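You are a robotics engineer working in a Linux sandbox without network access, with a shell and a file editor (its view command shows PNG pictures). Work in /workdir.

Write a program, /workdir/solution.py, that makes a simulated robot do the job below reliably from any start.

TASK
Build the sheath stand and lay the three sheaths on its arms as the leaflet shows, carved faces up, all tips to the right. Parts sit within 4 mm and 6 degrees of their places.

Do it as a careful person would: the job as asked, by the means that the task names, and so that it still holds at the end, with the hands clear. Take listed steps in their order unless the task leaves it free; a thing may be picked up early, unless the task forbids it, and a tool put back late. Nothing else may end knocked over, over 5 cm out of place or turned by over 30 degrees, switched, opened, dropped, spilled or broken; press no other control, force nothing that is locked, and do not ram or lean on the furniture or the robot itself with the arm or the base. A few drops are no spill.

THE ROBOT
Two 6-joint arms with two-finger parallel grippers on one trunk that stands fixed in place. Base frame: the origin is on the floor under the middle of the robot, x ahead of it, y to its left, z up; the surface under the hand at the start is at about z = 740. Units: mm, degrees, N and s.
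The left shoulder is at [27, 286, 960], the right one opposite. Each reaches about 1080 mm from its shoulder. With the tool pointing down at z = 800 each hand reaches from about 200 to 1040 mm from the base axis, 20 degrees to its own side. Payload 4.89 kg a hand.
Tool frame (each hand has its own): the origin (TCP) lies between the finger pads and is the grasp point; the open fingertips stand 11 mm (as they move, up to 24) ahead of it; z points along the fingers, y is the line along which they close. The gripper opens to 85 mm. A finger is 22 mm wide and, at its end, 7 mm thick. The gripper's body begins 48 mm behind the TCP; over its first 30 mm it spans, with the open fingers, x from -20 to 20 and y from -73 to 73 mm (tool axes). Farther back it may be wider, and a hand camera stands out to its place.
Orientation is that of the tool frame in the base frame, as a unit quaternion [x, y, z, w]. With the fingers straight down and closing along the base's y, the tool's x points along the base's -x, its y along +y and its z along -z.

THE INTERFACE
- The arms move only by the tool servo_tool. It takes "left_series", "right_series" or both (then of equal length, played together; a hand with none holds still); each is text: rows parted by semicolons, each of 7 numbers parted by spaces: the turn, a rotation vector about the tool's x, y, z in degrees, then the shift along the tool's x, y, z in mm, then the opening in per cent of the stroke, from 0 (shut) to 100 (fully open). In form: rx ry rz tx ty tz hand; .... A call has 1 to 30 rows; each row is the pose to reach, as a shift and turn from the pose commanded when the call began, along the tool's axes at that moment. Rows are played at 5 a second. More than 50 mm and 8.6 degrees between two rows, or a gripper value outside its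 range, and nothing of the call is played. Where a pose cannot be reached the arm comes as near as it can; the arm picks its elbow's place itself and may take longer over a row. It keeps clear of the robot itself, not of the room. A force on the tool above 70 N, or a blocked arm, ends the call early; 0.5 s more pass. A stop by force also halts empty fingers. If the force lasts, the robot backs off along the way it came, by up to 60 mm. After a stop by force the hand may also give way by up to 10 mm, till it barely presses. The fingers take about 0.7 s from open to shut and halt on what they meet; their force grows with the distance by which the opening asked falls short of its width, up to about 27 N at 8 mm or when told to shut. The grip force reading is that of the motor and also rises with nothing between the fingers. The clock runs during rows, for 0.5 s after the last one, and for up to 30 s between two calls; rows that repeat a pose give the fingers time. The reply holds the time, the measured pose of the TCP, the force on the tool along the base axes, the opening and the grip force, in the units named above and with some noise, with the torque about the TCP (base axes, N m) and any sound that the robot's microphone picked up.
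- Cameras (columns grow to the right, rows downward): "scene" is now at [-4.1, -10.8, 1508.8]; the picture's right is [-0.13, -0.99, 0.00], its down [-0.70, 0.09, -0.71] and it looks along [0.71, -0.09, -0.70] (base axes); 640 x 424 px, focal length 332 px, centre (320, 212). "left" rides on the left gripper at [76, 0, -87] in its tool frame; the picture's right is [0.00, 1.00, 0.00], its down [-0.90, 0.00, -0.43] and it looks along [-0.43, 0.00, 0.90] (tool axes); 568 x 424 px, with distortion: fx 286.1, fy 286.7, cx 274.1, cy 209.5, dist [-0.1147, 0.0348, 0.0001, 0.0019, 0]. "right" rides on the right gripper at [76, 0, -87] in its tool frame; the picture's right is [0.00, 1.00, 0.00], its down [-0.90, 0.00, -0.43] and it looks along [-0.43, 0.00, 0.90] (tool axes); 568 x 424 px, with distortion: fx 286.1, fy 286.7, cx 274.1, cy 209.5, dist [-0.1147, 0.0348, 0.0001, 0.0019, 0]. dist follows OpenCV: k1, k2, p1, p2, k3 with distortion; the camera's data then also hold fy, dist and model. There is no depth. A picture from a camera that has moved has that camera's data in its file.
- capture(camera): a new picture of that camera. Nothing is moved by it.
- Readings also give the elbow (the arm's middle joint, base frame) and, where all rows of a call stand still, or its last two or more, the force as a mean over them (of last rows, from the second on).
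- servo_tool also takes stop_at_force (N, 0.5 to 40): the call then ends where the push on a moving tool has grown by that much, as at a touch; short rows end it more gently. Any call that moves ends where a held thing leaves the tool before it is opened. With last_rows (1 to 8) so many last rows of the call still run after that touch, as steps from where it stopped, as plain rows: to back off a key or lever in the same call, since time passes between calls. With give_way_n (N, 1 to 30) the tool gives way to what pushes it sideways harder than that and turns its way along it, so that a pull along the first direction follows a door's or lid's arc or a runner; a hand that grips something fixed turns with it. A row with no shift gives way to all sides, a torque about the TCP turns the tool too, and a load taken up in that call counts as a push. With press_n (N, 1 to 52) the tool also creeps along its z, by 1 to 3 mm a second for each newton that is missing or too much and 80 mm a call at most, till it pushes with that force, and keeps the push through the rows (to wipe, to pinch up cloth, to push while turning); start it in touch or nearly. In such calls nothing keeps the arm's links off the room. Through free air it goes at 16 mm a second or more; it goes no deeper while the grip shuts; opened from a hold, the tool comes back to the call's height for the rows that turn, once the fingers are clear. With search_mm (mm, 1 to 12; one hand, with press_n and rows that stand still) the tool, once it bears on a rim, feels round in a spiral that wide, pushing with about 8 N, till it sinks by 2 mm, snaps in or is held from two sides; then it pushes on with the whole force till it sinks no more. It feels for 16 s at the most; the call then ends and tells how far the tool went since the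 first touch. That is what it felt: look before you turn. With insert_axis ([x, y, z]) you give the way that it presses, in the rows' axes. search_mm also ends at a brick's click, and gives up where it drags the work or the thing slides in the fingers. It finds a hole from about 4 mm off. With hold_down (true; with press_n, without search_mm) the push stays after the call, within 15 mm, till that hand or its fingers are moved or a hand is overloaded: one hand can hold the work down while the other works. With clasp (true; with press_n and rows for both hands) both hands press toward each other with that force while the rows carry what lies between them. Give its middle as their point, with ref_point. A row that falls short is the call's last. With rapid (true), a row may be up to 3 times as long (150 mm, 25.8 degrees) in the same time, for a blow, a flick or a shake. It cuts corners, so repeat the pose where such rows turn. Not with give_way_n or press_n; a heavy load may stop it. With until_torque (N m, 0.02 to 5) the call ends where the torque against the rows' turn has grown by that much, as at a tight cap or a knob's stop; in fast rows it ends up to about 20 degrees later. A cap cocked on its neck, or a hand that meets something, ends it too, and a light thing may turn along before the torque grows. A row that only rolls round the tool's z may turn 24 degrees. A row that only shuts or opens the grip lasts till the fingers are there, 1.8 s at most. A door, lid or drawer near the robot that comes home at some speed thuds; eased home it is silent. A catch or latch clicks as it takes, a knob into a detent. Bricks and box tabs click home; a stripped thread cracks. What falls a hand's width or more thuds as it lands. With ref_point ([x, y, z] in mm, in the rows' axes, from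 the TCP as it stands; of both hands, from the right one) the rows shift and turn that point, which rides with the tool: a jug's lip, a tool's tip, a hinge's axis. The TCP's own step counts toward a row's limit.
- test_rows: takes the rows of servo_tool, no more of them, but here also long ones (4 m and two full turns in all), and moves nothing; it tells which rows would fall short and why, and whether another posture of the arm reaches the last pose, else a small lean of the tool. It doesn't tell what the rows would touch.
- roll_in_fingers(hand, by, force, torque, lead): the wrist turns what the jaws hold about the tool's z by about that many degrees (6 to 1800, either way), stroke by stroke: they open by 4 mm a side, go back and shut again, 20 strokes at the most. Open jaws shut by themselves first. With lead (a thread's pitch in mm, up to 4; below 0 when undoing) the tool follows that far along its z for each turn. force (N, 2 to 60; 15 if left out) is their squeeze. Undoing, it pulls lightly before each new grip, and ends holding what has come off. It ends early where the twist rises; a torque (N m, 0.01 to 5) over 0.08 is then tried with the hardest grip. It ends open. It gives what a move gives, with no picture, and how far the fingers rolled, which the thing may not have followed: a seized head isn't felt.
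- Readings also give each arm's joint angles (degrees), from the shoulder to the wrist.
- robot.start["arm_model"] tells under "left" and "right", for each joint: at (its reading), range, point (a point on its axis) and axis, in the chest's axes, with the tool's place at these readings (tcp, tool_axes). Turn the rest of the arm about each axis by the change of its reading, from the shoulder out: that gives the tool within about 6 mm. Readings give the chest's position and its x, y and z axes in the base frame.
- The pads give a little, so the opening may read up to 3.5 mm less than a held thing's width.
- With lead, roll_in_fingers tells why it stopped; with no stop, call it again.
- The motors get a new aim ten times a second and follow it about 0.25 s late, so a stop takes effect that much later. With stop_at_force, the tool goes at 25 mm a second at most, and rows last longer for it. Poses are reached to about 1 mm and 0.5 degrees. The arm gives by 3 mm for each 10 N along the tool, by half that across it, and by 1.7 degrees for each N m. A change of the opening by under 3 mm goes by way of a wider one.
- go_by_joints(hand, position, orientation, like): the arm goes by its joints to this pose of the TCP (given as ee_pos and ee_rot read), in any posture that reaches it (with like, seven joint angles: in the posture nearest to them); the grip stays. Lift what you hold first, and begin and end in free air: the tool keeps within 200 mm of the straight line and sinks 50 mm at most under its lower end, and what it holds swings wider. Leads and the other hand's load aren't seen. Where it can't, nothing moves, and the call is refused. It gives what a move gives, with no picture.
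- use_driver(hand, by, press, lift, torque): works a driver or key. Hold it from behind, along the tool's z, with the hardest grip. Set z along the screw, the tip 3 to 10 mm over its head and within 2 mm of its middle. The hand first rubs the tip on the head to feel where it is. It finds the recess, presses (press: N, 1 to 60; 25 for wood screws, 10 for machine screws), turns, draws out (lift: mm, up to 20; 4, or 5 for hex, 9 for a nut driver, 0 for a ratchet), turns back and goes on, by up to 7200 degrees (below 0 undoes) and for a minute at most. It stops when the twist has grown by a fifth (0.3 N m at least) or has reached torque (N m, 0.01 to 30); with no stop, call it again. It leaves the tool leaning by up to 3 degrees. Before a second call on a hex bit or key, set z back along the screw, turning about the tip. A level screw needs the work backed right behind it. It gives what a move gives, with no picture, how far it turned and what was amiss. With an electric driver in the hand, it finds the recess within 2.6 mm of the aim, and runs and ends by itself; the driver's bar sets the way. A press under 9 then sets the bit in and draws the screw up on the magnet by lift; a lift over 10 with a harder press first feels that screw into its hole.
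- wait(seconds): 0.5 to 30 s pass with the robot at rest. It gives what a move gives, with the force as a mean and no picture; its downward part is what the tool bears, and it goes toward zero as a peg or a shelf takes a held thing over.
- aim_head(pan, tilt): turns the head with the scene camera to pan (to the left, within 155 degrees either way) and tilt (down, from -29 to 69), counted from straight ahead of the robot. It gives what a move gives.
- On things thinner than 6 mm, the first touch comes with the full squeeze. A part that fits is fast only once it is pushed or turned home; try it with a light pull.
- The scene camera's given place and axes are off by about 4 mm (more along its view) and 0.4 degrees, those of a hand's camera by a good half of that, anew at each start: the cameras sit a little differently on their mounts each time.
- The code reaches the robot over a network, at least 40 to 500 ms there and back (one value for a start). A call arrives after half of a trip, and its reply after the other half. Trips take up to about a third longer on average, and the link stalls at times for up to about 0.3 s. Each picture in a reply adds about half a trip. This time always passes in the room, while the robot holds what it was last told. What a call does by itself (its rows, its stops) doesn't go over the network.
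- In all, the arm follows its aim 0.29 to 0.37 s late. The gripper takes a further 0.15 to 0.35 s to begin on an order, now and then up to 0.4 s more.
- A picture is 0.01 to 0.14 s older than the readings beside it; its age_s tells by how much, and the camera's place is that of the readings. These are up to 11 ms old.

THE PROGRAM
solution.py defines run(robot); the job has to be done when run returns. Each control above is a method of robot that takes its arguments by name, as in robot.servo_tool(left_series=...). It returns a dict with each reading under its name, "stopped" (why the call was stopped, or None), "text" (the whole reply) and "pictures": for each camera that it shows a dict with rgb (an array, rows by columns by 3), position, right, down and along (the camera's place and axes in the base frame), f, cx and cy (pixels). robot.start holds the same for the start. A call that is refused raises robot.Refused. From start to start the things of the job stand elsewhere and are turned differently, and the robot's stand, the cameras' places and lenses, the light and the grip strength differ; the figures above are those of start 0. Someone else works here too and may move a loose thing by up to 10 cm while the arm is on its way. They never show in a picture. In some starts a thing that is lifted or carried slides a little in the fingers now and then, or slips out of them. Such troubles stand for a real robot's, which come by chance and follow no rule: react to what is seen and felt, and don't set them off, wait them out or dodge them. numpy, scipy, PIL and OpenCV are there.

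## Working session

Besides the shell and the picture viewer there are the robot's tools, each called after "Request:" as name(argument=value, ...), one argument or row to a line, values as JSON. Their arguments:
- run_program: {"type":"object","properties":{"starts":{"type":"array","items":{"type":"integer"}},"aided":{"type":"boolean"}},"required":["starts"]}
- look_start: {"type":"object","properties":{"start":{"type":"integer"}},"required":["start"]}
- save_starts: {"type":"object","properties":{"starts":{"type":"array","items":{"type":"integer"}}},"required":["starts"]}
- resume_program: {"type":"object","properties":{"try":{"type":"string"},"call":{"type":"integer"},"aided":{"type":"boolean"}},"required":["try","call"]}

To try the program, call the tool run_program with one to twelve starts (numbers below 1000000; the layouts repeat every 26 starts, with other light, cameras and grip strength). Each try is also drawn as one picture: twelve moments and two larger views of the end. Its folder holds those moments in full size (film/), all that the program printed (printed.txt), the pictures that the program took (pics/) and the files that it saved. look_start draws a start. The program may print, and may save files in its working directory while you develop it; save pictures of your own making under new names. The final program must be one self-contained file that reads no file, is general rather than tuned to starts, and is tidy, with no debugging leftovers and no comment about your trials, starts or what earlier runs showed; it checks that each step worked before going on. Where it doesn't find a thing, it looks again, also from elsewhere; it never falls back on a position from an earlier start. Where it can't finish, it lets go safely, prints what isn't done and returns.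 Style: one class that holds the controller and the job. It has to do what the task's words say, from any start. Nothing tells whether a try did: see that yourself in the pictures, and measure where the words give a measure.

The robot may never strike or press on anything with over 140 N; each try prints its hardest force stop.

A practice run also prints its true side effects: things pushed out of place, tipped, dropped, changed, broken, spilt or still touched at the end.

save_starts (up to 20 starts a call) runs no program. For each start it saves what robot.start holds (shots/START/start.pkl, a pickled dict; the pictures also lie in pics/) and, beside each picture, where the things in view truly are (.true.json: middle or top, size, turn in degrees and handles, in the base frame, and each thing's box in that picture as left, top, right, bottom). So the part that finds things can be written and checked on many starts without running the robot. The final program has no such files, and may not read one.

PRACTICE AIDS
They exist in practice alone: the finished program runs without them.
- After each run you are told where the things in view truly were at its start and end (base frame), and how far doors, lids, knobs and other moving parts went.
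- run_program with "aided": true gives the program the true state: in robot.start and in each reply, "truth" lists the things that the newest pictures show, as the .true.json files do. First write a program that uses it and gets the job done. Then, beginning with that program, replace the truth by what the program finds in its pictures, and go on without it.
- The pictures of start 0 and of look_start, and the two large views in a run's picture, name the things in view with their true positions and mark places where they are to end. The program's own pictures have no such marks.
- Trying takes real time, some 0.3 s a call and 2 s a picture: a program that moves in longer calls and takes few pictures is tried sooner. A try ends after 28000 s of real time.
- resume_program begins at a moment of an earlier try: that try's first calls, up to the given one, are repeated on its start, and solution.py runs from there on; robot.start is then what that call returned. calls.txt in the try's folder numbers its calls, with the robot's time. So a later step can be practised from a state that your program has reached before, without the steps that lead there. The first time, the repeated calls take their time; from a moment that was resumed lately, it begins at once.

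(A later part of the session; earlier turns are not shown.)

```bash
cd /workdir; sed -n 1,500p src/40_class.py
```

```text
# ---------------------------------------------------------------- the job

def joint(out, depth, force, tips, slack, beyond=.5, lean=np.eye(4), way=None, release=PLAY + 1):
    """How a kind of part goes to its seat, in the base's frame.

    out, depth: the way out of the joint, and how deep it is. force: the push that means it has caught.
    tips: the part's points that have to meet the joint. slack: how far it may shift and turn once it is in.
    beyond: how far it is pushed past its seat. lean: its pose in the hand at that time, from the seat.
    way: the shifts by which it leaves the joint. release: how much the fingers open to let it go.
    """
    way = np.array([out * (depth + 3), out * (depth + 15)] if way is None else way)
    return Record(out=out, depth=depth, force=force, tips=np.array(tips, float), firm=firmness(*slack),
                  free=np.where(out, 1, .5 if depth else 1), beyond=beyond, lean=lean, way=way, release=release)


ENDS = [(-POST_X, 0, 0), (POST_X, 0, 0)]
JOINTS = {"upright": joint(EZ, 20, 8, [(0, 0, -113)], ((2, 2, .15), (.3, .3, 1.5))),
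          "rail": joint(EZ, 26, 5, ENDS, (2, 1)),
          "arm": joint(-EY, 20.5, 2, [(0, 42.7, -5.6)], (2, 3), 2.0),
          "finial": joint(EZ, 11.5, 4, [(0, 0, -14.5)], (2, 3)),
          "sheath": joint(EZ, 0, 1.5, ENDS, ((4, 4, .3), (1.5, .2, 3)), 2.0, pose((0, 5.8, 5.5), (-18, 0, .6)),
                          [(0, -24 * k, 3 + 6.5 * k) for k in range(4)], 31)}
POSTS = [pose((x, POST_Y, 107)) for x in (-POST_X, POST_X)]

# The leaflet's steps: the kind of part and its seat in the base's frame.
STEPS = [Record(number=k, name=name, seat=seat, joint=JOINTS[name.split()[-1]]) for k, (name, seat) in enumerate(chain(
    [("upright", post) for post in POSTS],
    [("rail", pose((0, POST_Y + 14.1, 195.7)))],
    [("arm", post @ pose((0, -49.3, z + 5.6))) for z in HOLES_Z for post in POSTS],
    [("finial", post @ pose((0, DOWEL_Y, 116.7))) for post in POSTS],
    [(name + " sheath", pose((0, -26, 121.2 + z))) for name, z in zip(("dark", "red", "pale"), HOLES_Z)]))]

SURVEY = [((640, 330, 1200), 0, -2), ((720, 260, 1150), 0, 14), ((800, 450, 1080), -75, 12)]
SURE = .42                          # the score from which a fit is believed
NOTHING = np.zeros((0, 3, 5))


class StandBuilder:
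    """Builds the sheath stand and lays the sheaths on it. A step that goes wrong raises RuntimeError."""

    def __init__(self, robot):
        self.robot = robot
        self.parts = [Record(number=k, name=name, model=KIT[name], T=None, last=None, hand=None, seat=None, step=None)
                      for k, name in enumerate(["base"] + [step.name for step in STEPS])]
        self.base = self.parts[0]
        self.mounts = {hand: np.eye(4) for hand in HANDS}
        self.mount_weights = block_diag(*[firmness(3, .4)] * 2)
        self.table_hue = dict.fromkeys(HANDS)
        self.room = self.reserved = NOTHING
        self.table = self.zone = self.site = self.lens = None
        self.ready = self.reviewed = False
        self.setbacks, self.dice = 0, np.random.default_rng(0)
        self.read(robot.start)
        self.opening = dict.fromkeys(HANDS, STROKE)

    # ------------------------------------------------------------ moving

    def read(self, reply):
        self.reply = reply
        self.tool = {hand: pose(reply[hand + "_ee_pos"], Rotation.from_quat(reply[hand + "_ee_rot"]).as_matrix())
                     for hand in HANDS}
        self.width = {hand: reply[hand + "_grip_width"] for hand in HANDS}
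        for part in self.parts:
            if part.hand:
                part.T = self.tool[part.hand] @ part.held

    def load_of(self, hand):
        return next((part for part in self.parts if part.hand == hand), None)

    def arm(self, hand):
        return limbs(hand, self.tool[hand][None], self.width[hand])[0]

    def things(self, *left_out):
        """Boxes round the room's things and all parts whose place is known."""
        return np.concatenate([self.room] + [placed(part.T, part.model.boxes) for part in self.parts
                                             if part.T is not None and part not in left_out])

    def shaken(self, costs, scale):
        """The costs with a random part that grows with each setback, so that a failed choice is not made for ever."""
        return costs + self.dice.random(len(costs)) * scale * self.setbacks

    def servo(self, hand, poses, **options):
        """One call: the tool goes through the poses. Returns why it was stopped, or None."""
        rows = [[*turn_of(step), *step[:3, 3], self.opening[hand] / STROKE * 100]
                for step in inverse(self.tool[hand]) @ np.array(poses)]
        series = ";".join(" ".join(f"{value:.3f}" for value in row) for row in rows)
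        self.read(self.robot.servo_tool(**{hand + "_series": series}, **options))
        stopped = self.reply["stopped"]
        for part in self.parts:
            if part.hand and self.width[part.hand] < part.width - 3:
                self.read(self.robot.wait(seconds=.7))
                part.width = self.width[part.hand]
                if part.width < 4:
                    self.lose(part)
                    raise RuntimeError(f"the {part.name} slipped out of the fingers")
        return stopped

    def follow(self, hand, poses):
        """Takes the tool through free air, in as many calls as it needs."""
        poses = list(poses)
        while poses:
            poses = straight(self.tool[hand], poses[0], 48, 8.3) + poses[1:]
            stopped = self.servo(hand, poses[:30])
            far, turn = apart(self.tool[hand], poses[:30][-1])
            if stopped or far > 15 or turn > 5:
                raise RuntimeError(f"the {hand} arm did not get there: {stopped or 'it fell short'}")
            poses = poses[30:]

    def glide(self, hand, goal, mm=25.0):
        self.follow(hand, straight(self.tool[hand], goal, mm, 5) + [goal])

    def settle(self, hand, goal, points, tolerance, axis):
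        """Glides to the goal and corrects till some points of the tool's frame are right, seen along an axis."""
        for _ in range(4):
            self.glide(hand, goal, 10)
            if np.linalg.norm(np.cross(carry(self.tool[hand] - goal, points), axis), axis=1).max() < tolerance:
                break

    def push(self, hand, shift, force, mm=1.5):
        """Moves the tool slowly in a straight line till it meets a force. Returns whether it did."""
        goal = shifted(self.tool[hand], shift)
        poses = straight(self.tool[hand], goal, max(mm, np.linalg.norm(shift) / 28))
        return bool(self.servo(hand, poses + [goal], stop_at_force=force))

    def set_opening(self, hand, width):
        self.opening[hand] = min(width, STROKE)
        self.servo(hand, [self.tool[hand]])

    def route_to(self, hand, goal, margin=15):
        part, start, width = self.load_of(hand), self.tool[hand], max(self.width[hand], self.opening[hand])
        fixed = np.concatenate([self.things(part), self.arm(OTHER[hand])])
        if room_at(hand, goal[None], self.opening[hand] or self.width[hand], fixed)[0] < -2:
            return None
        if part is None:
            return route(hand, start, goal, width, fixed, margin)
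        front = self.zone[0][0] + 10
        return route(hand, start, goal, width, fixed, margin, placed(part.held, part.model.boxes), front,
                     (front + self.site[0, 3]) / 2 - 15)

    def travel(self, hand, goal, beyond=()):
        """Goes to the goal round all that is known; the other arm makes room for it and for the poses beyond."""
        other, poses = OTHER[hand], np.array([goal, *beyond])
        crowded = room_at(hand, poses, self.width[hand], self.arm(other), 40).min() < 20
        way = None if crowded and not self.load_of(other) else self.route_to(hand, goal)
        if way is None and not self.load_of(other):
            self.park(other)
            way = self.route_to(hand, goal)
        way = way or self.route_to(hand, goal, 5) or self.route_to(hand, goal, 1)
        if way is None:
            raise RuntimeError(f"no free way for the {hand} arm")
        self.follow(hand, way + [goal])

    def park(self, hand):
        """Takes an arm out of the way; if the other one bars it, that goes first."""
        for margin, mover in product((15, 5, 1), (hand, OTHER[hand], hand)):
            if apart(self.tool[hand], PARKED[hand])[0] > 20:
                self.follow(mover, self.route_to(mover, PARKED[mover], margin) or [])
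        if apart(self.tool[hand], PARKED[hand])[0] > 20:
            raise RuntimeError(f"no free way to park the {hand} arm")

    # ------------------------------------------------------------ looking

    def view(self, hand):
        picture = self.robot.capture(camera=hand)["pictures"][hand]
        view = make_view(picture, hand, self.mounts[hand], self.table_hue[hand], dict(self.tool),
                         np.concatenate([self.arm(h) for h in HANDS]))
        if self.table_hue[hand] is None:
            self.table_hue[hand] = view.table
        self.lens = view
        return view

    def guess(self, part):
        """What is known of a part's pose, as the start of a fit."""
        if part.hand:
            firm = firmness_about(part.held[1, :3], .15, 6, 1.5 if part.name == "finial" else 6, .25)
        else:
            firm = part.step.joint.firm if part.step else resting(part.T)
        return Record(model=part.model, T=part.held if part.hand else part.T, firm=firm, hand=part.hand,
                      screens=self.things(part))

    def lying_parts(self):
        return [part for part in self.parts if part.hand is None and part.seat is None]

    def missing(self):
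        return [part for part in self.parts if part.T is None]

    def lose(self, part):
        part.last = part.last if part.T is None else part.T[:3, 3]
        part.T = part.hand = part.seat = part.step = None

    def search(self, views, rests=None):
        """Looks in the views for the parts whose place is not known, the large ones first."""
        for name in sorted({part.name for part in self.missing()}, key=lambda name: -KIT[name].half.prod()):
            parts, model = [part for part in self.missing() if part.name == name], KIT[name]
            riders = [part for part in self.parts if part.step and name == "base"]
            core = np.concatenate([model.core] + [placed(part.seat, part.model.core) for part in riders])
            found = find_lying(Record(**{**vars(model), "core": core}), views, self.things(*riders), len(parts),
                               model.rests[:rests], self.table)
            for part, guess in zip(parts, found):
                if guess.score > (SURE if rests is None else SURE / 2):
                    self.put(part, guess.T)

    def observe(self, views):
        """Follows the lying parts in the views; one that is not where it was is looked for."""
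        parts = [part for part in self.lying_parts() if part.T is not None]
        guesses = [self.guess(part) for part in parts]
        fit(guesses, views, SEEK)
        for part, guess in zip(parts, guesses):
            if guess.sight > .5 and guess.score > SURE:
                self.put(part, guess.T)
            elif guess.sight > .6 and guess.score < SURE * .8:
                self.lose(part)
        self.search(views)

    def put(self, part, T):
        """Notes where a part is; what is mounted goes with the base."""
        if part is self.base:
            for other in self.parts:
                if other.seat is not None:
                    other.T = T @ other.seat
        part.T = T

    def overview(self):
        """Pictures of the whole table from both hands."""
        views = []
        for place, turn, pitch in SURVEY:
            for hand in HANDS:
                self.opening[hand] = STROKE
                self.follow(hand, self.route_to(hand, MIRROR[hand] @ camera_at(place, turn, pitch) @ MIRROR[hand]) or [])
            views += [self.view(hand) for hand in HANDS]
        return views

    def calibrate(self, guesses, views, reaches):
        """Fits the guesses, and learns from them how the cameras sit on the hands."""
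        corrections, weights = fit(guesses, views, reaches, self.mount_weights)
        self.mount_weights = inverse(inverse(weights) + inverse(block_diag(*[firmness(.15, .025)] * 2)))
        for hand in HANDS:
            self.mounts[hand] = self.mounts[hand] @ corrections[hand]
        for view in views:
            view.T = view.T @ corrections[view.hand]

    def survey(self):
        """The first look: finds the leaflet and all parts, and learns how the cameras sit."""
        views = self.overview()
        for hand in HANDS:
            self.travel(hand, MIRROR[hand] @ camera_at((760, 120, 1050), 60, -5) @ MIRROR[hand])
            views.append(self.view(hand))
        leaflet = find_leaflet(views)
        if leaflet is None:
            raise RuntimeError("the leaflet was not found")
        self.room = np.array([box((-8, 8), (-218, 218), (0, 305), leaflet @ pose(turn=EY * 27))])
        self.table = (520, 1260), leaflet[1, 3] + np.array([-720, 700])
        self.search(views, 2)
        found = [part for part in self.parts if part.T is not None]
        guesses = [self.guess(part) for part in found]
        self.calibrate(guesses, views, (8, 8, 6, 6, 4, 4, 3, 3, 2, 2))
        for part, guess in zip(found, guesses):
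            part.T = guess.T if guess.score > SURE and part.name == "upright" else None
        self.search(views, 1)
        self.search(views)
        self.furnish(leaflet)

    def furnish(self, leaflet):
        """Notes the wall, the next bench and the part of the table to work on, going by the leaflet in its middle."""
        x, y = leaflet[:2, 3]
        self.zone = (x - 465, y - 520), (x, y + 520)
        self.room = np.concatenate([self.room[:1], [box((-500, 1500), (y - 900, y - 775), (0, 2000)),
                                                    box((500, 1500), (y + 725, 1500), (0, 1050))]])

    def glance(self, place, rises, turns=range(0, 360, 15)):
        """A picture of a place on the table from some side, as a list; it is empty if no free hand gets there."""
        stand = NOTHING if self.base.T is None else box((-125, 125), (-70, 70), (0, 240), self.base.T)[None]
        for hand in sorted(HANDS, key=lambda hand: -(place + heading(np.mean(turns)) * 200) @ MIRROR[hand][1, :3]):
            if not self.load_of(hand):
                self.opening[hand] = STROKE
                self.park(OTHER[hand])
                if self.take_vantage(hand, place, [], stand, rises, (260, 320), turns):
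                    return [self.view(hand)]
        return []

    def find_astray(self, part, views, place):
        """Guesses for a part round a place that does not lie flat on the table: on the base, or propped on things."""
        screens, base, model = self.things(part), self.base, part.model
        alike = self.things(part, *(other for other in self.parts if other.model.stuff != model.stuff))
        guesses = [guess for lump in unexplained(views, model.stuff, place, screens, alike)
                   for guess in find_fallen(model, views, screens, lump)]
        if base.T is not None and model.stuff != base.model.stuff:
            on_top = find_lying(model, views, self.things(part, base), 3, model.rests,
                                base.T[:2, 3, None] + (-170, 170), TABLE + 2 * base.model.half[2])
            guesses += [guess for guess in on_top
                        if (np.abs(carry(inverse(base.T), guess.T[:3, 3])) < base.model.half)[:2].all()]
        return guesses

    def look_for(self, part):
        """Looks from four sides at where a part was last: it may have fallen on or against something."""
        place = np.array([*part.last[:2], TABLE + 20])
        views = [view for turn, rises in ((110, (45, 55)), (180, (40, 50)), (180, (78, 88)), (250, (45, 55)))
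                 for view in self.glance(place, rises, range(turn - 30, turn + 31, 15))]
        self.observe(views)
        if len(views) < 2 or part is self.base:
            return
        best = max(self.find_astray(part, views, place), key=lambda guess: guess.score, default=Record(score=0))
        flat = Record(score=SURE - .06)
        if part.T is not None:
            flat = self.guess(part)
            fit([flat], views, (3, 2, 2))
        if best.score > flat.score + .06:
            part.T = best.T

    def look_around(self):
        """Looks for the missing parts: first where they were last, then all over the table."""
        for part in self.missing():
            if part.T is None and part.last is not None:
                self.look_for(part)
        views = []
        for x, y in product((860, 680, 1030), (0, 220, -220, 440, -440, 620, -620)):
            if self.missing():
                views += self.glance(np.array([x, y, TABLE]), (55, 70))
                self.observe(views[-3:])
        if self.missing():
            raise RuntimeError(f"the {self.missing()[0].name} was not found")

    def vantages(self, hand, target, parts, busy, rises, distances, turns):
        """Tool poses from which the camera tells best how the parts lie round a target, the best first."""
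        sights = [-heading(turn) * np.cos(rise) - EZ * np.sin(rise)
                  for turn in turns for rise in np.radians(rises)]
        places = np.array([facing(sight, -EZ, target - sight * far) for sight in sights for far in distances])
        tools = places[:, None] @ np.array([pose(turn=EZ * roll) for roll in range(0, 360, 30)]) @ inverse(CAMERA)
        q = joints(hand, tools)
        costs = np.where(leeway(q) > 6, effort(q, joints(hand, self.tool[hand])) / 30, np.inf)
        fixed, reached = np.concatenate([self.things(), busy, self.arm(OTHER[hand])]), np.isfinite(costs)
        costs[reached] += np.where(room_at(hand, tools[reached], self.opening[hand], fixed, 25) > 24, 0, np.inf)
        tools, costs = tools[np.arange(len(tools)), costs.argmin(1)], self.shaken(costs.min(1), .1)
        order = np.argsort(costs)[:min(np.isfinite(costs).sum(), 120)]
        for part in parts:
            guess, point = self.guess(part), carry(inverse(part.T), target)
            screens = np.concatenate([guess.screens, self.arm(OTHER[hand])])
            known = guess.firm + weights_from(self.lens, self.tool[OTHER[hand]] @ CAMERA, part.model, part.T, screens) / 4
            for k in order:
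                own = np.concatenate([screens, hands_at(tools[k], self.opening[hand])])
                costs[k] += doubt(known + weights_from(self.lens, tools[k] @ CAMERA, part.model, part.T, own), point)
        return tools[order[np.argsort(costs[order])]]

    def take_vantage(self, hand, target, parts, busy, rises=(22, 36, 50, 65), distances=(170, 220, 280),
                     turns=range(0, 360, 15)):
        """Takes the hand to where it sees the parts round a target well. Returns whether it found such a place."""
        for tool in self.vantages(hand, target, parts, busy, rises, distances, turns)[:8]:
            way = self.route_to(hand, tool)
            if way is not None:
                self.follow(hand, way + [tool])
                return True
        return False

    # ------------------------------------------------------------ taking things up

    def placings(self, hand, grips, goals, way, fixed, enough=40, least=1.5):
        """Cost of setting a part down with each grip, and the goal that is best for it; the first are preferred."""
        tools = (goals[:, None] @ grips.tools).reshape(-1, 4, 4)
        costs = (grips.costs + .1 * np.arange(len(goals))[:, None]).ravel()
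        costs = self.shaken(costs, .5) + effort(joints(hand, tools), joints(hand, PARKED[hand])) / 6
        costs = strain(hand, tools, np.tile(grips.widths, len(goals)), way, fixed, costs, enough, least)
        costs = costs.reshape(len(goals), -1)
        return costs.min(0), costs.argmin(0)

    def meeting(self, part, giver, grip, width, takes, fixed, start):
        """The best way to hand a part over: cost, the part's pose, and the taker's grip and width; or None."""
        taker, costs = OTHER[giver], crowding(takes, grip, width)
        best = np.argsort(costs)[:min(np.isfinite(costs).sum(), 8)]
        if not len(best):
            return None
        poses = np.array([shifted(TURNS, (self.zone[0][0] + x, self.site[1, 3] + y, z))
                          for x in (70, 130) for y in (-130, 0, 130) for z in (880, 950, 1030)]).reshape(-1, 4, 4)
        q = joints(giver, poses @ grip)
        reached = np.minimum(leeway(q), leeway(joints(giver, backed(poses @ grip, STANDOFF)))) > 8
        poses, first = poses[reached], effort(q[reached], start) / 4 + (poses[reached, 2, 3] - TABLE) / 150
        options = []
        for k in best:
            tools = poses @ takes.tools[k]
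            q = joints(taker, tools)
            total = first + costs[k] + effort(q, takes.ends[k]) / 4
            total[np.minimum(leeway(q), leeway(joints(taker, backed(tools, STANDOFF)))) < 8] = np.inf
            options += [(total[n], n, k) for n in np.argsort(total)[:25] if np.isfinite(total[n])]
        if not options:
            return None
        costs, places, chosen = (list(column) for column in zip(*sorted(options)))
        poses, takes = poses[places], subset(takes, chosen)
        giving, taking = (np.stack([limbs(hand, backed(poses @ tools, back), widths + PLAY) for back in (0, STANDOFF)], 1)
                          for hand, tools, widths in ((giver, grip, width), (taker, takes.tools, takes.widths)))
        for k, T in enumerate(poses):
            both = np.concatenate([*giving[k], *taking[k], placed(T, part.model.boxes)])
            if (lowest(both) > TABLE + 45 and gaps(giving[k, :, -11:], np.concatenate(taking[k]), 40).min() > 30
                    and gaps(both[None], fixed, 26)[0] > 25):
                return Record(cost=costs[k], T=T, grip=takes.tools[k], width=takes.widths[k])
        return None

    def takings(self, hand, part, goals, way, fixed):
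        """The grips with which a hand could set the part down, with its joint angles as it does so."""
        grips = grips_of(part.name)
        costs, best = self.placings(hand, grips, goals, way, fixed, 200)
        takes = subset(Record(tools=grips.tools, widths=grips.widths, costs=costs), np.isfinite(costs))
        takes.ends = joints(hand, goals[best[np.isfinite(costs)]] @ takes.tools)
        return takes

    def relays(self, hand, part, takes):
        """The grips in which a hand could hold a part for the other hand to get one of its best takes."""
        grips = grips_of(part.name)
        costs = [crowding(grips, takes.tools[k], takes.widths[k]) for k in np.argsort(takes.costs)[:6]]
        return Record(tools=grips.tools, widths=grips.widths, ends=np.tile(joints(hand, PARKED[hand]), (len(grips.costs), 1)),
                      costs=self.shaken(np.min([grips.costs + np.inf, *costs], axis=0), .5))

    def pickings(self, hand, part, fixed, way=LIFT, enough=400):
        """The grips with which a hand could take a part from the table."""
        grips = grips_from_above(part.name, part.T)
        tools = part.T @ grips.tools
        grips.costs = strain(hand, tools, grips.widths, way, fixed,
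                             grips.costs + effort(joints(hand, tools), joints(hand, PARKED[hand])) / 6, enough)
        return subset(grips, np.isfinite(grips.costs))

    def bother(self, part, fixed):
        """How hard it is to take a part from the table; infinite if it cannot be done."""
        return min(self.pickings(hand, part, fixed, enough=10).costs.min(initial=np.inf) for hand in HANDS)

    def choose_grip(self, parts, goals, way):
        """Which part to take up, and how: best so that it can go to a goal directly or through the other hand."""
        picks = [(part, hand, self.pickings(hand, part, self.things(part), way_out(part, self.things(part))))
                 for part in parts for hand in HANDS]
        picks = [(part, hand, grips) for part, hand, grips in picks if len(grips.costs)]
        if not picks:
            self.free_up(parts[0])
            raise RuntimeError(f"the {parts[0].name} could not be taken up where it lay")
        options = []
        for n, (part, hand, grips) in enumerate(picks):
            costs = self.placings(hand, grips, goals, way, self.things(part))[0]
            options += [(costs.min(), n, costs.argmin())] if np.isfinite(costs.min()) else []
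        if not options or min(options)[0] > 12:
            for n, (part, hand, grips) in enumerate(picks):
                fixed = self.things(part)
                takes = self.takings(OTHER[hand], part, goals, way, fixed)
                plans = ((k, self.meeting(part, hand, grips.tools[k], grips.widths[k], takes, fixed,
                                          joints(hand, part.T @ grips.tools[k])))
                         for k in np.argsort(grips.costs)[:60])
                options += islice(((grips.costs[k] + plan.cost, n, k) for k, plan in plans if plan), 6)
        _, n, k = min(options or [(grips.costs.min(), n, grips.costs.argmin()) for n, (*_, grips) in enumerate(picks)])
        part, hand, grips = picks[n]
        return part, hand, grips.tools[k], grips.widths[k]

    def close_on(self, hand, part, place, grip, width):
        """Moves the open fingers in along themselves and shuts them on the part."""
        tool, opening = place @ grip, self.opening[hand]
        self.settle(hand, backed(tool, 28), np.zeros((1, 3)), 1.0, tool[:3, 2])
        if self.push(hand, (tool - self.tool[hand])[:3, 3], 8, 5):
            self.glide(hand, backed(tool, STANDOFF))
            raise RuntimeError(f"the fingers met something on their way to the {part.name}")
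        off = inverse(self.tool[hand]) @ tool
        self.set_opening(hand, 0)
        if abs(self.width[hand] - width) > (1.4 if width < 15 else 3):
            self.set_opening(hand, opening)
            self.glide(hand, backed(tool, STANDOFF))
            if part in self.lying_parts():
                self.lose(part)
            raise RuntimeError(f"the fingers did not close on the {part.name}")
        part.hand, part.width = hand, self.width[hand]
        part.held = pose(off[:3, 3] * (1, 0, 1), turn_of(off) * (0, 1, 0)) @ inverse(grip)
        part.T = self.tool[hand] @ part.held

    def take(self, part, hand, grip, width):
        """Grips a lying part after a look from right above it. Returns False if that shows it has moved."""
        before = part.T
        self.opening[hand] = width + PLAY
        self.travel(hand, backed(before @ grip, STANDOFF), [before @ grip])
        view = self.view(hand)
        self.observe([view])
        if self.missing():
            raise RuntimeError(f"the {self.missing()[0].name} is not where it was")
        self.put(part, best_lying(self.guess(part), view))
        if "sheath" in part.name:
            top = part.T @ pose(turn=EX * 180 * (part.T[2, 2] < 0))
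            faces = {True: top, False: top @ pose(turn=EX * 180), None: part.T}
            part.T = faces[carved(view, part.model, top, self.things(part))]
        if max(apart(before, part.T)) > 12 or room_at(hand, (part.T @ grip)[None], width + PLAY, self.things(part))[0] < 0:
            return False
        self.close_on(hand, part, part.T, grip, width)
        return True

    def pick(self, parts, goals, way):
        """Takes one of the parts up from the table, and returns it."""
        for _ in range(4):
            part, hand, grip, width = self.choose_grip(parts, goals, way)
            if self.take(part, hand, grip, width):
                start = self.tool[hand]
                stops = [shifted(start, shift) for shift in way_out(part, self.things(part))]
                self.follow(hand, [T for A, B in zip([start, *stops], stops) for T in straight(A, B, 15)] + stops[-1:])
                return part
        raise RuntimeError(f"the {parts[0].name} keeps moving")

    def check_hold(self, part, views):
        """Finds how a held part really lies in the fingers. Returns whether it was seen."""
        rings = [[pose((6 * x, 0, 6 * z), EY * 8 * turn) @ part.held for x, z, turn in product(steps, repeat=3)]
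```

```bash
cd /workdir; sed -n 501,1009p src/40_class.py
```

```text
                 for steps in (range(-1, 2), range(-3, 4))]
        best = refit(self.guess(part), views, *rings)
        if best.score < SURE * .8:
            return False
        part.held, part.T = best.T, self.tool[part.hand] @ best.T
        return True

    def hand_over(self, part, goals, way):
        """Passes a part to the other hand, for that to set it down or else to pass it back. Returns whether it can."""
        giver, taker, fixed = part.hand, OTHER[part.hand], self.things(part)

        def meet(takes):
            return self.meeting(part, giver, inverse(part.held), part.width, takes, fixed, joints(giver, self.tool[giver]))

        plan = (meet(self.takings(taker, part, goals, way, fixed))
                or meet(self.relays(taker, part, self.takings(giver, part, goals, way, fixed))))
        if plan is None:
            return False
        self.park(taker)
        self.travel(giver, plan.T @ inverse(part.held))
        self.opening[taker] = plan.width + PLAY
        self.travel(taker, backed(part.T @ plan.grip, STANDOFF))
        if not self.check_hold(part, [self.view(hand) for hand in HANDS]):
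            raise RuntimeError(f"the {part.name} is not seen in the {giver} hand")
        if room_at(taker, (part.T @ plan.grip)[None], plan.width + PLAY, self.arm(giver))[0] > 7:
            width = part.width
            self.close_on(taker, part, part.T, plan.grip, plan.width)
            self.set_opening(giver, width + PLAY + 2)
            self.glide(giver, backed(self.tool[giver], STANDOFF))
        return True

    def goal_for(self, part, goals, way):
        """Index of the goal that suits the present grip best, or None."""
        grip = Record(tools=inverse(part.held)[None], widths=np.array([part.width]), costs=np.zeros(1))
        costs, best = self.placings(part.hand, grip, goals, way, self.things(part), least=-.5)
        return best[0] if np.isfinite(costs[0]) else None

    def fetch(self, parts, goals, way):
        """Gets one of the parts into a hand. Returns it and the index of a goal that it can go to, or None for that."""
        self.empty_hands(parts)
        part = next((part for part in parts if part.hand), None) or self.pick(parts, goals, way)
        for _ in range(4):
            if self.goal_for(part, goals, way) is not None or not self.hand_over(part, goals, way):
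                break
        return part, self.goal_for(part, goals, way)

    def let_go(self, hand, part, play):
        """Opens the fingers and draws the hand back."""
        part.hand = None
        self.set_opening(hand, part.width + play)
        self.glide(hand, backed(self.tool[hand], STANDOFF), 15)

    # ------------------------------------------------------------ making room

    def free_spots(self, part, up, near):
        """Some poses, unlike each other, in which a part could lie away from the stand with an axis up."""
        (front, right), (_, left) = self.zone
        places = level_grid((front + 25, 960), (right, left), 25.0, 0).reshape(-1, 3)
        spots = np.concatenate([shifted(np.tile(lying(part.model, up, (0, 0), turn), (len(places), 1, 1)), places)
                                for turn in range(0, 360, 30)])
        boxes = placed(spots, part.model.boxes)
        room = gaps(boxes, np.concatenate([self.things(part), self.reserved]), 40)
        inside = (boxes[..., 0, 3] - np.abs(boxes[..., 0, :3] * boxes[..., 4]).sum(-1)).min(1) > front
        costs = np.add(*apart(pose(near, part.T[:3, :3]), spots)) - 10 * room + np.maximum(spots[:, 0, 3] - 850, 0) * 3
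        costs, chosen = np.where(inside & (room > 15), self.shaken(costs, 60), np.inf), []
        while len(chosen) < 16 and np.isfinite(costs.min()):
            chosen.append(costs.argmin())
            costs[np.add(*apart(spots[chosen[-1]], spots)) < 70] = np.inf
        return spots[chosen]

    def set_down(self, part, goals):
        """Brings a part to one of some places on the table."""
        index = self.fetch([part], goals, LIFT)[1]
        if index is None:
            raise RuntimeError(f"no way to lay the {part.name} down")
        hand, goal = part.hand, goals[index]
        self.travel(hand, shifted(goal, LIFT[-1]) @ inverse(part.held), [goal @ inverse(part.held)])
        self.check_hold(part, [self.view(hand)])
        self.glide(hand, shifted(goal, LIFT[0]) @ inverse(part.held), 12)
        self.push(hand, -LIFT[0] - EZ, 7)
        self.let_go(hand, part, PLAY + 1)
        part.T = goal
        self.observe([self.view(hand)])

    def put_aside(self, part, near=None):
        """Lays a part on a free place, near where it is or near a given point, without turning it over if it can."""
        rests = part.model.rests if part.hand else [max(part.model.rests, key=part.T[2, :3].dot)]
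        choices = [self.free_spots(part, up, part.T[:3, 3] if near is None else near) for up in rests]
        choices = [spots for spots in choices if len(spots)]
        if not choices:
            raise RuntimeError(f"no free place for the {part.name}")
        direct = (spots for spots in choices if part.hand and self.goal_for(part, spots, LIFT) is not None)
        self.set_down(part, next(direct, choices[0]))

    def shed(self, part):
        """Lowers a part, however it lies in the fingers, till it touches a free place on the table, and lets go."""
        hand, fixed, height = part.hand, self.things(part), EZ * 2 * part.model.half.max()
        (front, right), (_, left) = self.zone
        tools = np.array([facing(-EZ, heading(turn), place) for turn in range(0, 360, 45)
                          for place in level_grid((front + 90, 900), (right, left), 50.0, TABLE + 27).reshape(-1, 3)])
        room = np.minimum(gaps(placed(tools @ part.held, part.model.boxes), fixed, 50),
                          room_at(hand, tools, part.width + 30, fixed, 50))
        for k in np.argsort(np.add(*apart(self.tool[hand], tools)) / 30 - room)[:20]:
            way = self.route_to(hand, shifted(tools[k], height))
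            if way is not None:
                self.follow(hand, way + [shifted(tools[k], height)])
                self.push(hand, -height, 4)
                self.let_go(hand, part, 30)
                return self.lose(part)
        raise RuntimeError(f"no way to let the {part.name} go")

    def nudge(self, part):
        """Moves a part that cannot be gripped toward a freer place: the shut fingertips push it, or else press and draw it."""
        fixed = self.things(part)
        moves = np.array([heading(turn) * far for far in (0, 40, 80, 120) for turn in range(0, 360, 15)])
        poses = shifted(slides(part.T, moves, 16)[:, :7], EZ)
        beside = fixed[corners_of(fixed)[..., 2].max(1) > lowest(placed(part.T, part.model.boxes)) + 3]
        room = gaps(placed(poses, part.model.boxes).reshape(-1, 1, 3, 5), beside, 50).reshape(len(moves), 7, -1)
        ends = poses[:, -1, :2, 3]
        costs = np.linalg.norm((ends - (790, 0)) / (6, 25), axis=1) + np.maximum(ends[:, 0] - 930, 0) - room[:, -1].mean(1)
        useful = ((costs < costs[0] - 2) & (room.min((1, 2)) > min(room[0, 0].min(), 4) - 2)
                  & (ends[:, 0] > self.zone[0][0] + 100))
        moves = moves[useful][np.argsort(self.shaken(costs[useful], 3))]
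        for pressing, move, hand in product((False, True), moves, HANDS):
            tools = pokes(spots_on(part) if pressing else spots_behind(part, move))
            move, shut = move + unit(move) * 12 * (not pressing), np.zeros(len(tools))
            efforts = apart(part.T, tools)[0] / 40 + tools[:, 2, 2]
            efforts = efforts if pressing else strain(hand, tools, shut, [0 * EZ], self.things(), efforts, 300)
            efforts = strain(hand, tools, shut, np.linspace(0, move, 5)[1:], fixed, efforts)
            if np.isfinite(efforts.min()):
                tool = tools[efforts.argmin()]
                self.set_opening(hand, 0)
                self.travel(hand, backed(tool, STANDOFF), [tool, shifted(tool, move)])
                self.glide(hand, shifted(backed(tool, 25 * (not pressing)), EZ * 8 * pressing), 12)
                if pressing and self.push(hand, -EZ * 30, 3):
                    self.servo(hand, straight(self.tool[hand], shifted(self.tool[hand], move), 6), press_n=4,
                               insert_axis=list(-tool[2, :3]))
                elif not pressing and not self.push(hand, (tool - self.tool[hand])[:3, 3], 5, 4):
                    self.push(hand, move, 8, 4)
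                part.T = shifted(part.T, (self.tool[hand] - tool)[:3, 3] * (1, 1, 0))
                self.glide(hand, backed(shifted(self.tool[hand], EZ * 8), STANDOFF), 12)
                return self.lose(part)
        return None

    def shift_stand(self, move, fixed):
        """Slides the stand over the table, by the foot of an upright if it has one. Returns whether it could."""
        base, way = self.base, np.linspace(0, move, 6)
        for handle, hand in product(list(filter(None, map(self.sitter, STEPS[:2]))) or [base], HANDS):
            grips = grips_of(handle.name)
            tools = handle.T @ grips.tools
            costs = strain(hand, tools, grips.widths, way[:1], self.things(handle), (tools[:, 2, 3] - TABLE) / 20, 200)
            costs = strain(hand, shifted(tools, move), grips.widths, -way[1:], fixed, costs)
            if np.isfinite(costs.min()):
                k = costs.argmin()
                self.opening[hand] = grips.widths[k] + PLAY
                self.travel(hand, backed(tools[k], STANDOFF), [tools[k], shifted(tools[k], move)])
                self.observe([self.view(hand)])
                self.close_on(hand, handle, handle.T, grips.tools[k], grips.widths[k])
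                start, place, handle.hand = self.tool[hand], base.T, None
                self.servo(hand, straight(start, shifted(start, move), max(np.linalg.norm(move) / 29, 3)), stop_at_force=30)
                self.put(base, shifted(place, (self.tool[hand] - start)[:3, 3] * (1, 1, 0)))
                self.let_go(hand, handle, PLAY + 1)
                self.site, self.reserved = base.T, placed(pose(move), self.reserved)
                return True
        return False

    def free_up(self, part):
        """Makes room round a part that cannot be gripped: moves a neighbour or the stand, or else the part itself."""
        for other in self.lying_parts()[1:]:
            if (other is not part and apart(part.T, other.T)[0] < 250
                    and np.isfinite(self.bother(part, self.things(part, other)) + self.bother(other, self.things(other)))):
                return self.put_aside(other)
        base, stand = self.base, [self.base] + [other for other in self.parts if other.step]
        rest, boxes = self.things(part, *stand), np.concatenate([placed(one.T, one.model.boxes) for one in stand])
        moves = np.array([heading(turn) * far for far in (40, 80, 130, 190) for turn in range(0, 360, 30)])
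        ways = placed(slides(base.T, moves, 16)[:, :7], base.model.core)[:, :, 0]
        if part.T[2, 3] < TABLE + 28 and np.isfinite(self.bother(part, rest)):
            for move in moves[~grazes(ways, rest) & ~grazes(ways, placed(part.T, part.model.boxes))]:
                if (self.well_sited(shifted(base.T, move))
                        and self.bother(part, np.concatenate([rest, placed(pose(move), boxes)])) < 15
                        and self.shift_stand(move, self.things(*stand))):
                    return None
        return self.nudge(part)

    def empty_hands(self, kept=()):
        for part in self.parts:
            if part.hand and part not in kept:
                with suppress(RuntimeError):
                    self.put_aside(part)
                if part.hand:
                    self.park(OTHER[part.hand])
                    self.shed(part)

    def well_sited(self, T):
        """Whether a base at T faces the robot where both hands can work on it."""
        return (T[0, 3] < 932 and abs(T[1, 3]) < 135 and -T[1, 0] > np.cos(np.radians(28))
                and gaps(placed(T, self.base.model.core)[None], self.room)[0] > 25)

    def plan_slide(self):
        """How to slide the base to a good site, or else toward one, with few things in the way."""
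        base = self.base
        turns = (np.arange(-200, 201, 10) - (turn_of(base.T)[2] + 90) % 10)
        moves = np.array(list(product(np.arange(800, 981, 15) - base.T[0, 3], np.arange(-120, 121, 20) - base.T[1, 3], turns)))
        poses = slides(base.T, moves, 11)
        boxes, sites = placed(poses, base.model.core)[:, :, 0], poses[:, -1]
        askew = np.degrees(np.arccos(np.clip(-sites[:, 1, 0], -1, 1)))
        costs = (np.abs(sites[:, 0, 3] - 860) / 60 + np.abs(sites[:, 1, 3]) / 100 + askew / 10 + np.abs(moves[:, 2]) / 200
                 + 30 * ((askew > 15) | (sites[:, 0, 3] > 925)))
        for part in self.lying_parts()[1:]:
            costs += grazes(boxes, placed(part.T, part.model.boxes)) * (3 + part.model.half.max() / 30)
        costs[grazes(boxes, self.room) | (gaps(boxes[:, -1:], self.room, 50) < 45)] = np.inf
        picks = [(hand, self.pickings(hand, base, self.things(base))) for hand in HANDS]
        for k in np.argsort(self.shaken(costs, 3))[:np.isfinite(costs).sum()]:
            for hand, grips in picks:
                tools = poses[k] @ grips.tools[:, None]
                q = joints(hand, np.concatenate([tools, backed(tools[:, -1:], STANDOFF)], 1))
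                fits = (leeway(q).min(1) > 4) & (np.abs(np.diff(q, axis=1)).max((1, 2)) < 60)
                for n in sorted(np.nonzero(fits)[0], key=lambda n: grips.costs[n] + 20 * grips.tools[n, 2, 2]):
                    if room_at(hand, tools[n], grips.widths[n] + PLAY, self.room).min() > 10:
                        return Record(move=moves[k], poses=poses[k], hand=hand, grip=grips.tools[n], width=grips.widths[n])
        raise RuntimeError("no way to slide the base")

    def slide_base(self, plan):
        """Pinches the base between a mortise and its end, and slides it over the table."""
        base, hand = self.base, plan.hand
        self.park(OTHER[hand])
        if self.take(base, hand, plan.grip, plan.width):
            count = 3 + int(max(np.linalg.norm(plan.move[:2]) / 4, abs(plan.move[2]) / 3))
            level = facing(EZ, base.T[:3, 1], (*base.T[:2, 3], TABLE + base.model.half[2]))
            poses = slides(level, plan.move[None], count)[0]
            self.follow(hand, shifted(poses, EZ) @ inverse(base.held))
            self.let_go(hand, base, PLAY + 1)
            base.T = poses[-1]
            self.observe([self.view(hand)])

    def in_the_way(self, poses):
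        """A lying part that bars the base's way, or that is easier to take up now than once the stand has grown."""
        boxes = placed(poses, self.base.model.core)[:, 0]
        for part in self.lying_parts()[1:]:
            if grazes(boxes[None], placed(part.T, part.model.boxes))[0]:
                return part
            if self.well_sited(self.site) and apart(part.T, self.site)[0] < 330:
                last = max(k for k, step in enumerate(STEPS) if step.name == part.name)
                fixed = np.concatenate([self.room, boxes[-1:]] + [placed(self.site @ step.seat, KIT[step.name].boxes)
                                                                  for step in STEPS[:last]])
                if self.bother(part, fixed) > 6 and np.isfinite(self.bother(part, self.things(part))):
                    return part
        return None

    def prepare_site(self):
        """Takes one step toward a base that faces the robot, with room to work round it."""
        self.ready = False
        self.empty_hands()
        plan = None if self.well_sited(self.base.T) else self.plan_slide()
        poses = plan.poses if plan else self.base.T[None]
        self.site = poses[-1]
        self.reserved = np.concatenate([placed(poses, self.base.model.core)[:, 0],
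                                        [box((-190, 190), (-150, 300), (-14, 200), self.site)]])
        part = self.in_the_way(poses)
        if part:
            self.put_aside(part)
        elif plan:
            self.slide_base(plan)
        else:
            self.ready = True

    # ------------------------------------------------------------ building

    def sitter(self, step):
        """The part that has been brought to a step's seat, or None."""
        return next((part for part in self.parts if part.step is step), None)

    def hosts_of(self, step):
        """The parts that take or bear a step's part."""
        if step.name == "upright":
            return [self.base]
        return [self.sitter(post) for post in STEPS[:2] if post.seat[0, 3] * step.seat[0, 3] >= 0]

    def frame_of(self, step):
        """The base's frame, going by the parts that bear a step's part."""
        if step.name == "upright":
            return self.base.T
        hosts = self.hosts_of(step)
        frames = [host.T @ inverse(host.seat) for host in hosts]
        if len(hosts) == 1:
            return frames[0]
        left, right = (carry(frame, step.seat[:3, 3] + EX * host.seat[0, 3]) for frame, host in zip(frames, hosts))
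        return facing(EZ, np.cross(EZ, right - left), (left + right) / 2) @ pose(-step.seat[:3, 3])

    def align(self, part, step):
        """Measures a held part and the parts that are to take it, with both cameras."""
        views, hosts = [self.view(hand) for hand in HANDS], self.hosts_of(step)
        self.check_hold(part, views)
        self.follow_base(views)
        guesses = [self.guess(part)] + [refit(self.guess(host), views, around(host.T, 2.5, (EX, EY))) for host in hosts]
        self.calibrate(guesses, views, (6, 5, 4, 3, 2, 2))
        for one, guess in zip((part, *hosts), guesses):
            if guess.score < SURE * .8:
                self.observe(views)
                raise RuntimeError(f"the {one.name} is not seen where it should be")
        part.held, part.T = guesses[0].T, self.tool[part.hand] @ guesses[0].T
        for host, guess in zip(hosts, guesses[1:]):
            self.put(host, guess.T)

    def follow_base(self, views):
        """Measures the base anew if the views show that it has moved, and takes all on it to be in its seat."""
        still, moved = self.guess(self.base), self.guess(self.base)
        still.firm = firmness(.08, .03)
        fit([still, moved], views, SEEK)
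        self.put(self.base, moved.T if moved.sight > .3 and moved.score > max(still.score + .15, SURE) else self.base.T)

    def rock_in(self, part, step, aim):
        """Eases the rail off the uprights' tops into their slots: one lower edge first, up to the wall, then righted."""
        hand, frame = part.hand, self.frame_of(step)

        def tool(side, y, z, tilt):
            edge = pose(aim[:3, 3] - EY * 6 * side)
            return frame @ edge @ pose((0, y * side, 13 + z), EX * tilt * side) @ inverse(edge) @ aim @ inverse(part.held)

        side = max((1, -1), key=lambda side: room_at(hand, tool(side, 2, 0, 10)[None], part.width,
                                                     self.arm(OTHER[hand]), 60)[0])
        self.glide(hand, shifted(self.tool[hand], EZ * 3), 3)
        self.settle(hand, tool(side, 2, 3, 10), carry(part.held, step.joint.tips), .7, EZ)
        self.push(hand, -EZ * 5.5, 2.5)
        self.servo(hand, [tool(side, *row) for row in (
            (1, -1.8, 10), (0, -1.8, 10), (-1, -1.8, 10), (-2, -1.8, 10), (-2, -2.4, 9), (-2, -3, 8), (-2, -3.6, 6),
            (-1.5, -4.3, 4), (-1, -5, 2), (0, -6, 0), (0, -6, 0))], stop_at_force=6)

    def insert(self, part, step, aim):
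        """Pushes a held part home. Where it catches, it is drawn out and tried a little to the side."""
        hand, fitting = part.hand, step.joint
        out = self.frame_of(step)[:3, :3] @ fitting.out

        def short():
            return ((carry(part.T, fitting.tips) - carry(self.frame_of(step) @ aim, fitting.tips)) @ out).max()

        for attempt in range(14):
            if attempt % 2 == 0 and attempt:
                self.align(part, step)
            aside = carry(facing(fitting.out, EX), heading(137.5 * attempt)) * .38 * np.sqrt(attempt)
            hover = self.frame_of(step) @ shifted(aim, fitting.way[0] + aside)
            self.settle(hand, hover @ inverse(part.held), carry(part.held, fitting.tips), .55, out)
            for again in range(3):
                self.push(hand, -out * (short() + fitting.beyond), fitting.force * (1 + bool(again)))
                if step.name == "rail" and 8 < short() < 17 and not again:
                    self.rock_in(part, step, aim)
                    self.push(hand, -out * (short() + fitting.beyond), fitting.force)
                if short() > 3:
                    break
                self.align(part, step)
                if short() < 1 + again / 2:
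                    return
            self.glide(hand, shifted(self.tool[hand], out * (fitting.depth + 4 - short())), 4)
        raise RuntimeError(f"the {part.name} does not go in")

    def inspect(self, steps, views):
        """Measures how the parts of these steps sit. One that is not seen twice running counts as missing."""
        self.follow_base(views)
        for step in filter(self.sitter, STEPS[:2] + [step for step in steps if step.name != "upright"]):
            part = self.sitter(step)
            part.T = seat = self.frame_of(step) @ part.seat
            guess = refit(self.guess(part), views, around(seat, 5, np.eye(3)))
            seen = guess.score > SURE * .8
            part.T = guess.T if seen else seat
            part.miss = carry(inverse(seat) @ part.T, step.joint.tips / 2) - step.joint.tips / 2
            if step in steps and (seen or guess.sight > .4):
                if not seen and not part.sits:
                    self.lose(part)
                part.sits = seen and np.linalg.norm(part.miss * step.joint.free, axis=1).max() < 3

    def look_over(self, steps):
        """Inspects mounted parts from where both hands see them well."""
        parts = [self.sitter(step) for step in steps]
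        target = np.mean([part.T[:3, 3] for part in parts], axis=0)
        for hand in HANDS:
            self.opening[hand] = STROKE
            self.park(hand)
        for hand in HANDS:
            self.take_vantage(hand, target, parts[-2:], NOTHING, (20, 35, 50), (200, 250) if len(parts) < 3 else (290, 330))
        self.inspect(steps, [self.view(hand) for hand in HANDS])

    def regrip(self, part, step, way):
        """Takes hold again of a mounted part that does not sit right."""
        grips, place = grips_of(part.name), part.T @ step.joint.lean
        costs = {hand: self.placings(hand, grips, place[None], way, self.things(part))[0] for hand in HANDS}
        hand = min(HANDS, key=lambda hand: costs[hand].min() + apart(self.tool[hand], place)[0] / 100)
        if np.isinf(costs[hand].min()):
            raise RuntimeError(f"no way to take the {part.name} again")
        k = costs[hand].argmin()
        self.opening[hand] = grips.widths[k] + step.joint.release
        self.travel(hand, backed(place @ grips.tools[k], STANDOFF), [place @ grips.tools[k]])
        self.close_on(hand, part, place, grips.tools[k], grips.widths[k])
        part.seat = part.step = None

    def bring(self, part, step, seat, fetched):
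        """Takes a held part to its seat, while the other hand watches. Returns False if its grip no longer serves."""
        hand, fitting, aim = part.hand, step.joint, seat @ step.joint.lean

        def tool(shift):
            return self.frame_of(step) @ shifted(aim, shift) @ inverse(part.held)

        tools = [tool(shift) for shift in (0, *fitting.way)]
        if fetched:
            self.travel(hand, tools[-1], tools)
        busy = np.concatenate(limbs(hand, np.array([backed(tools[0], STANDOFF), *tools]), part.width + PLAY))
        target = carry(self.frame_of(step) @ shifted(aim, fitting.way[0]), fitting.tips.mean(0))
        self.take_vantage(OTHER[hand], target, [part, *self.hosts_of(step)], busy)
        self.align(part, step)
        if self.goal_for(part, (self.frame_of(step) @ aim)[None], fitting.way @ self.base.T[:3, :3].T) is None:
            return False
        for shift in fitting.way[:0:-1] if fetched and len(fitting.way) > 2 else ():
            self.glide(hand, tool(shift), 10)
        try:
            self.insert(part, step, aim)
        except RuntimeError:
            for shift in fitting.way if part.hand else ():
                self.glide(hand, tool(shift), 5)
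            raise
        return True

    def mount(self, step):
        """One of the leaflet's steps: takes a part to its seat, lets go and looks how it sits.

        A part that slips out close to its seat may have dropped into it, and is looked for there first.
        """
        fitting, part, self.reviewed = step.joint, self.sitter(step), False
        way, fetched = fitting.way @ self.base.T[:3, :3].T, part is None
        if fetched:
            seats = step.seat @ KIT[step.name].twins
            loose = [part for part in self.parts if part.name == step.name and part.step is None]
            part, index = self.fetch(loose, self.frame_of(step) @ seats @ fitting.lean, way)
            if index is None:
                self.put_aside(part, carry(self.base.T, -EY * 220))
                raise RuntimeError(f"the {part.name} had to be laid down for another grip")
            seat = seats[index]
        else:
            seat = part.seat
            self.regrip(part, step, way)
        place = self.frame_of(step) @ seat
        try:
            if not self.bring(part, step, seat, fetched):
                return
        except RuntimeError:
            if part.T is None and np.linalg.norm(part.last - place[:3, 3]) < 80:
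                part.T, part.seat, part.step, part.sits = place, seat, step, False
            raise
        self.let_go(part.hand, part, fitting.release)
        part.seat, part.step, part.sits = seat, step, True
        self.inspect([step], [self.view(hand) for hand in HANDS])

    def undone(self):
        return [step for step in STEPS if not (self.sitter(step) and self.sitter(step).sits)]

    # ------------------------------------------------------------ the whole job

    def advance(self):
        """Does the next piece of the work."""
        if self.zone is None:
            self.survey()
        elif self.missing():
            self.look_around()
        elif not self.ready or not self.sitter(STEPS[0]) and max(apart(self.base.T, self.site)) > 15:
            self.prepare_site()
        elif not self.undone():
            self.look_over(STEPS)
            self.reviewed = True
        else:
            step = self.undone()[0]
            if self.sitter(step):
                self.look_over([step])
            if step in self.undone() and not self.missing():
                self.mount(step)

    def recover(self):
        """Gets the hands clear after a setback; after several, starts afresh with empty hands and a new look."""
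        for hand in HANDS:
            if not self.load_of(hand):
                clear, fixed = backed(self.tool[hand], STANDOFF), np.concatenate([self.things(), self.arm(OTHER[hand])])
                if self.opening[hand] == 0 and room_at(hand, clear[None], 25, fixed)[0] > 2:
                    self.glide(hand, clear, 15)
                self.set_opening(hand, max(self.opening[hand], 25))
                self.park(hand)
        if self.setbacks > 1 and self.zone:
            self.empty_hands()
            self.observe(self.overview())

    def run(self):
        for _ in range(120):
            left = len(self.undone())
            if self.reviewed and not left or self.setbacks > 9:
                break
            try:
                self.advance()
            except Exception as trouble:
                print("Trouble:", trouble)
                self.setbacks += 1
                with suppress(Exception):
                    self.recover()
            if len(self.undone()) < left:
                self.setbacks = 0
        for hand in HANDS:
            with suppress(Exception):
                self.empty_hands()
                self.park(hand)
        print("Not done: " + ", ".join(step.name for step in self.undone()) if self.undone() else "The stand is built.")


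def run(robot):
    StandBuilder(robot).run()
```

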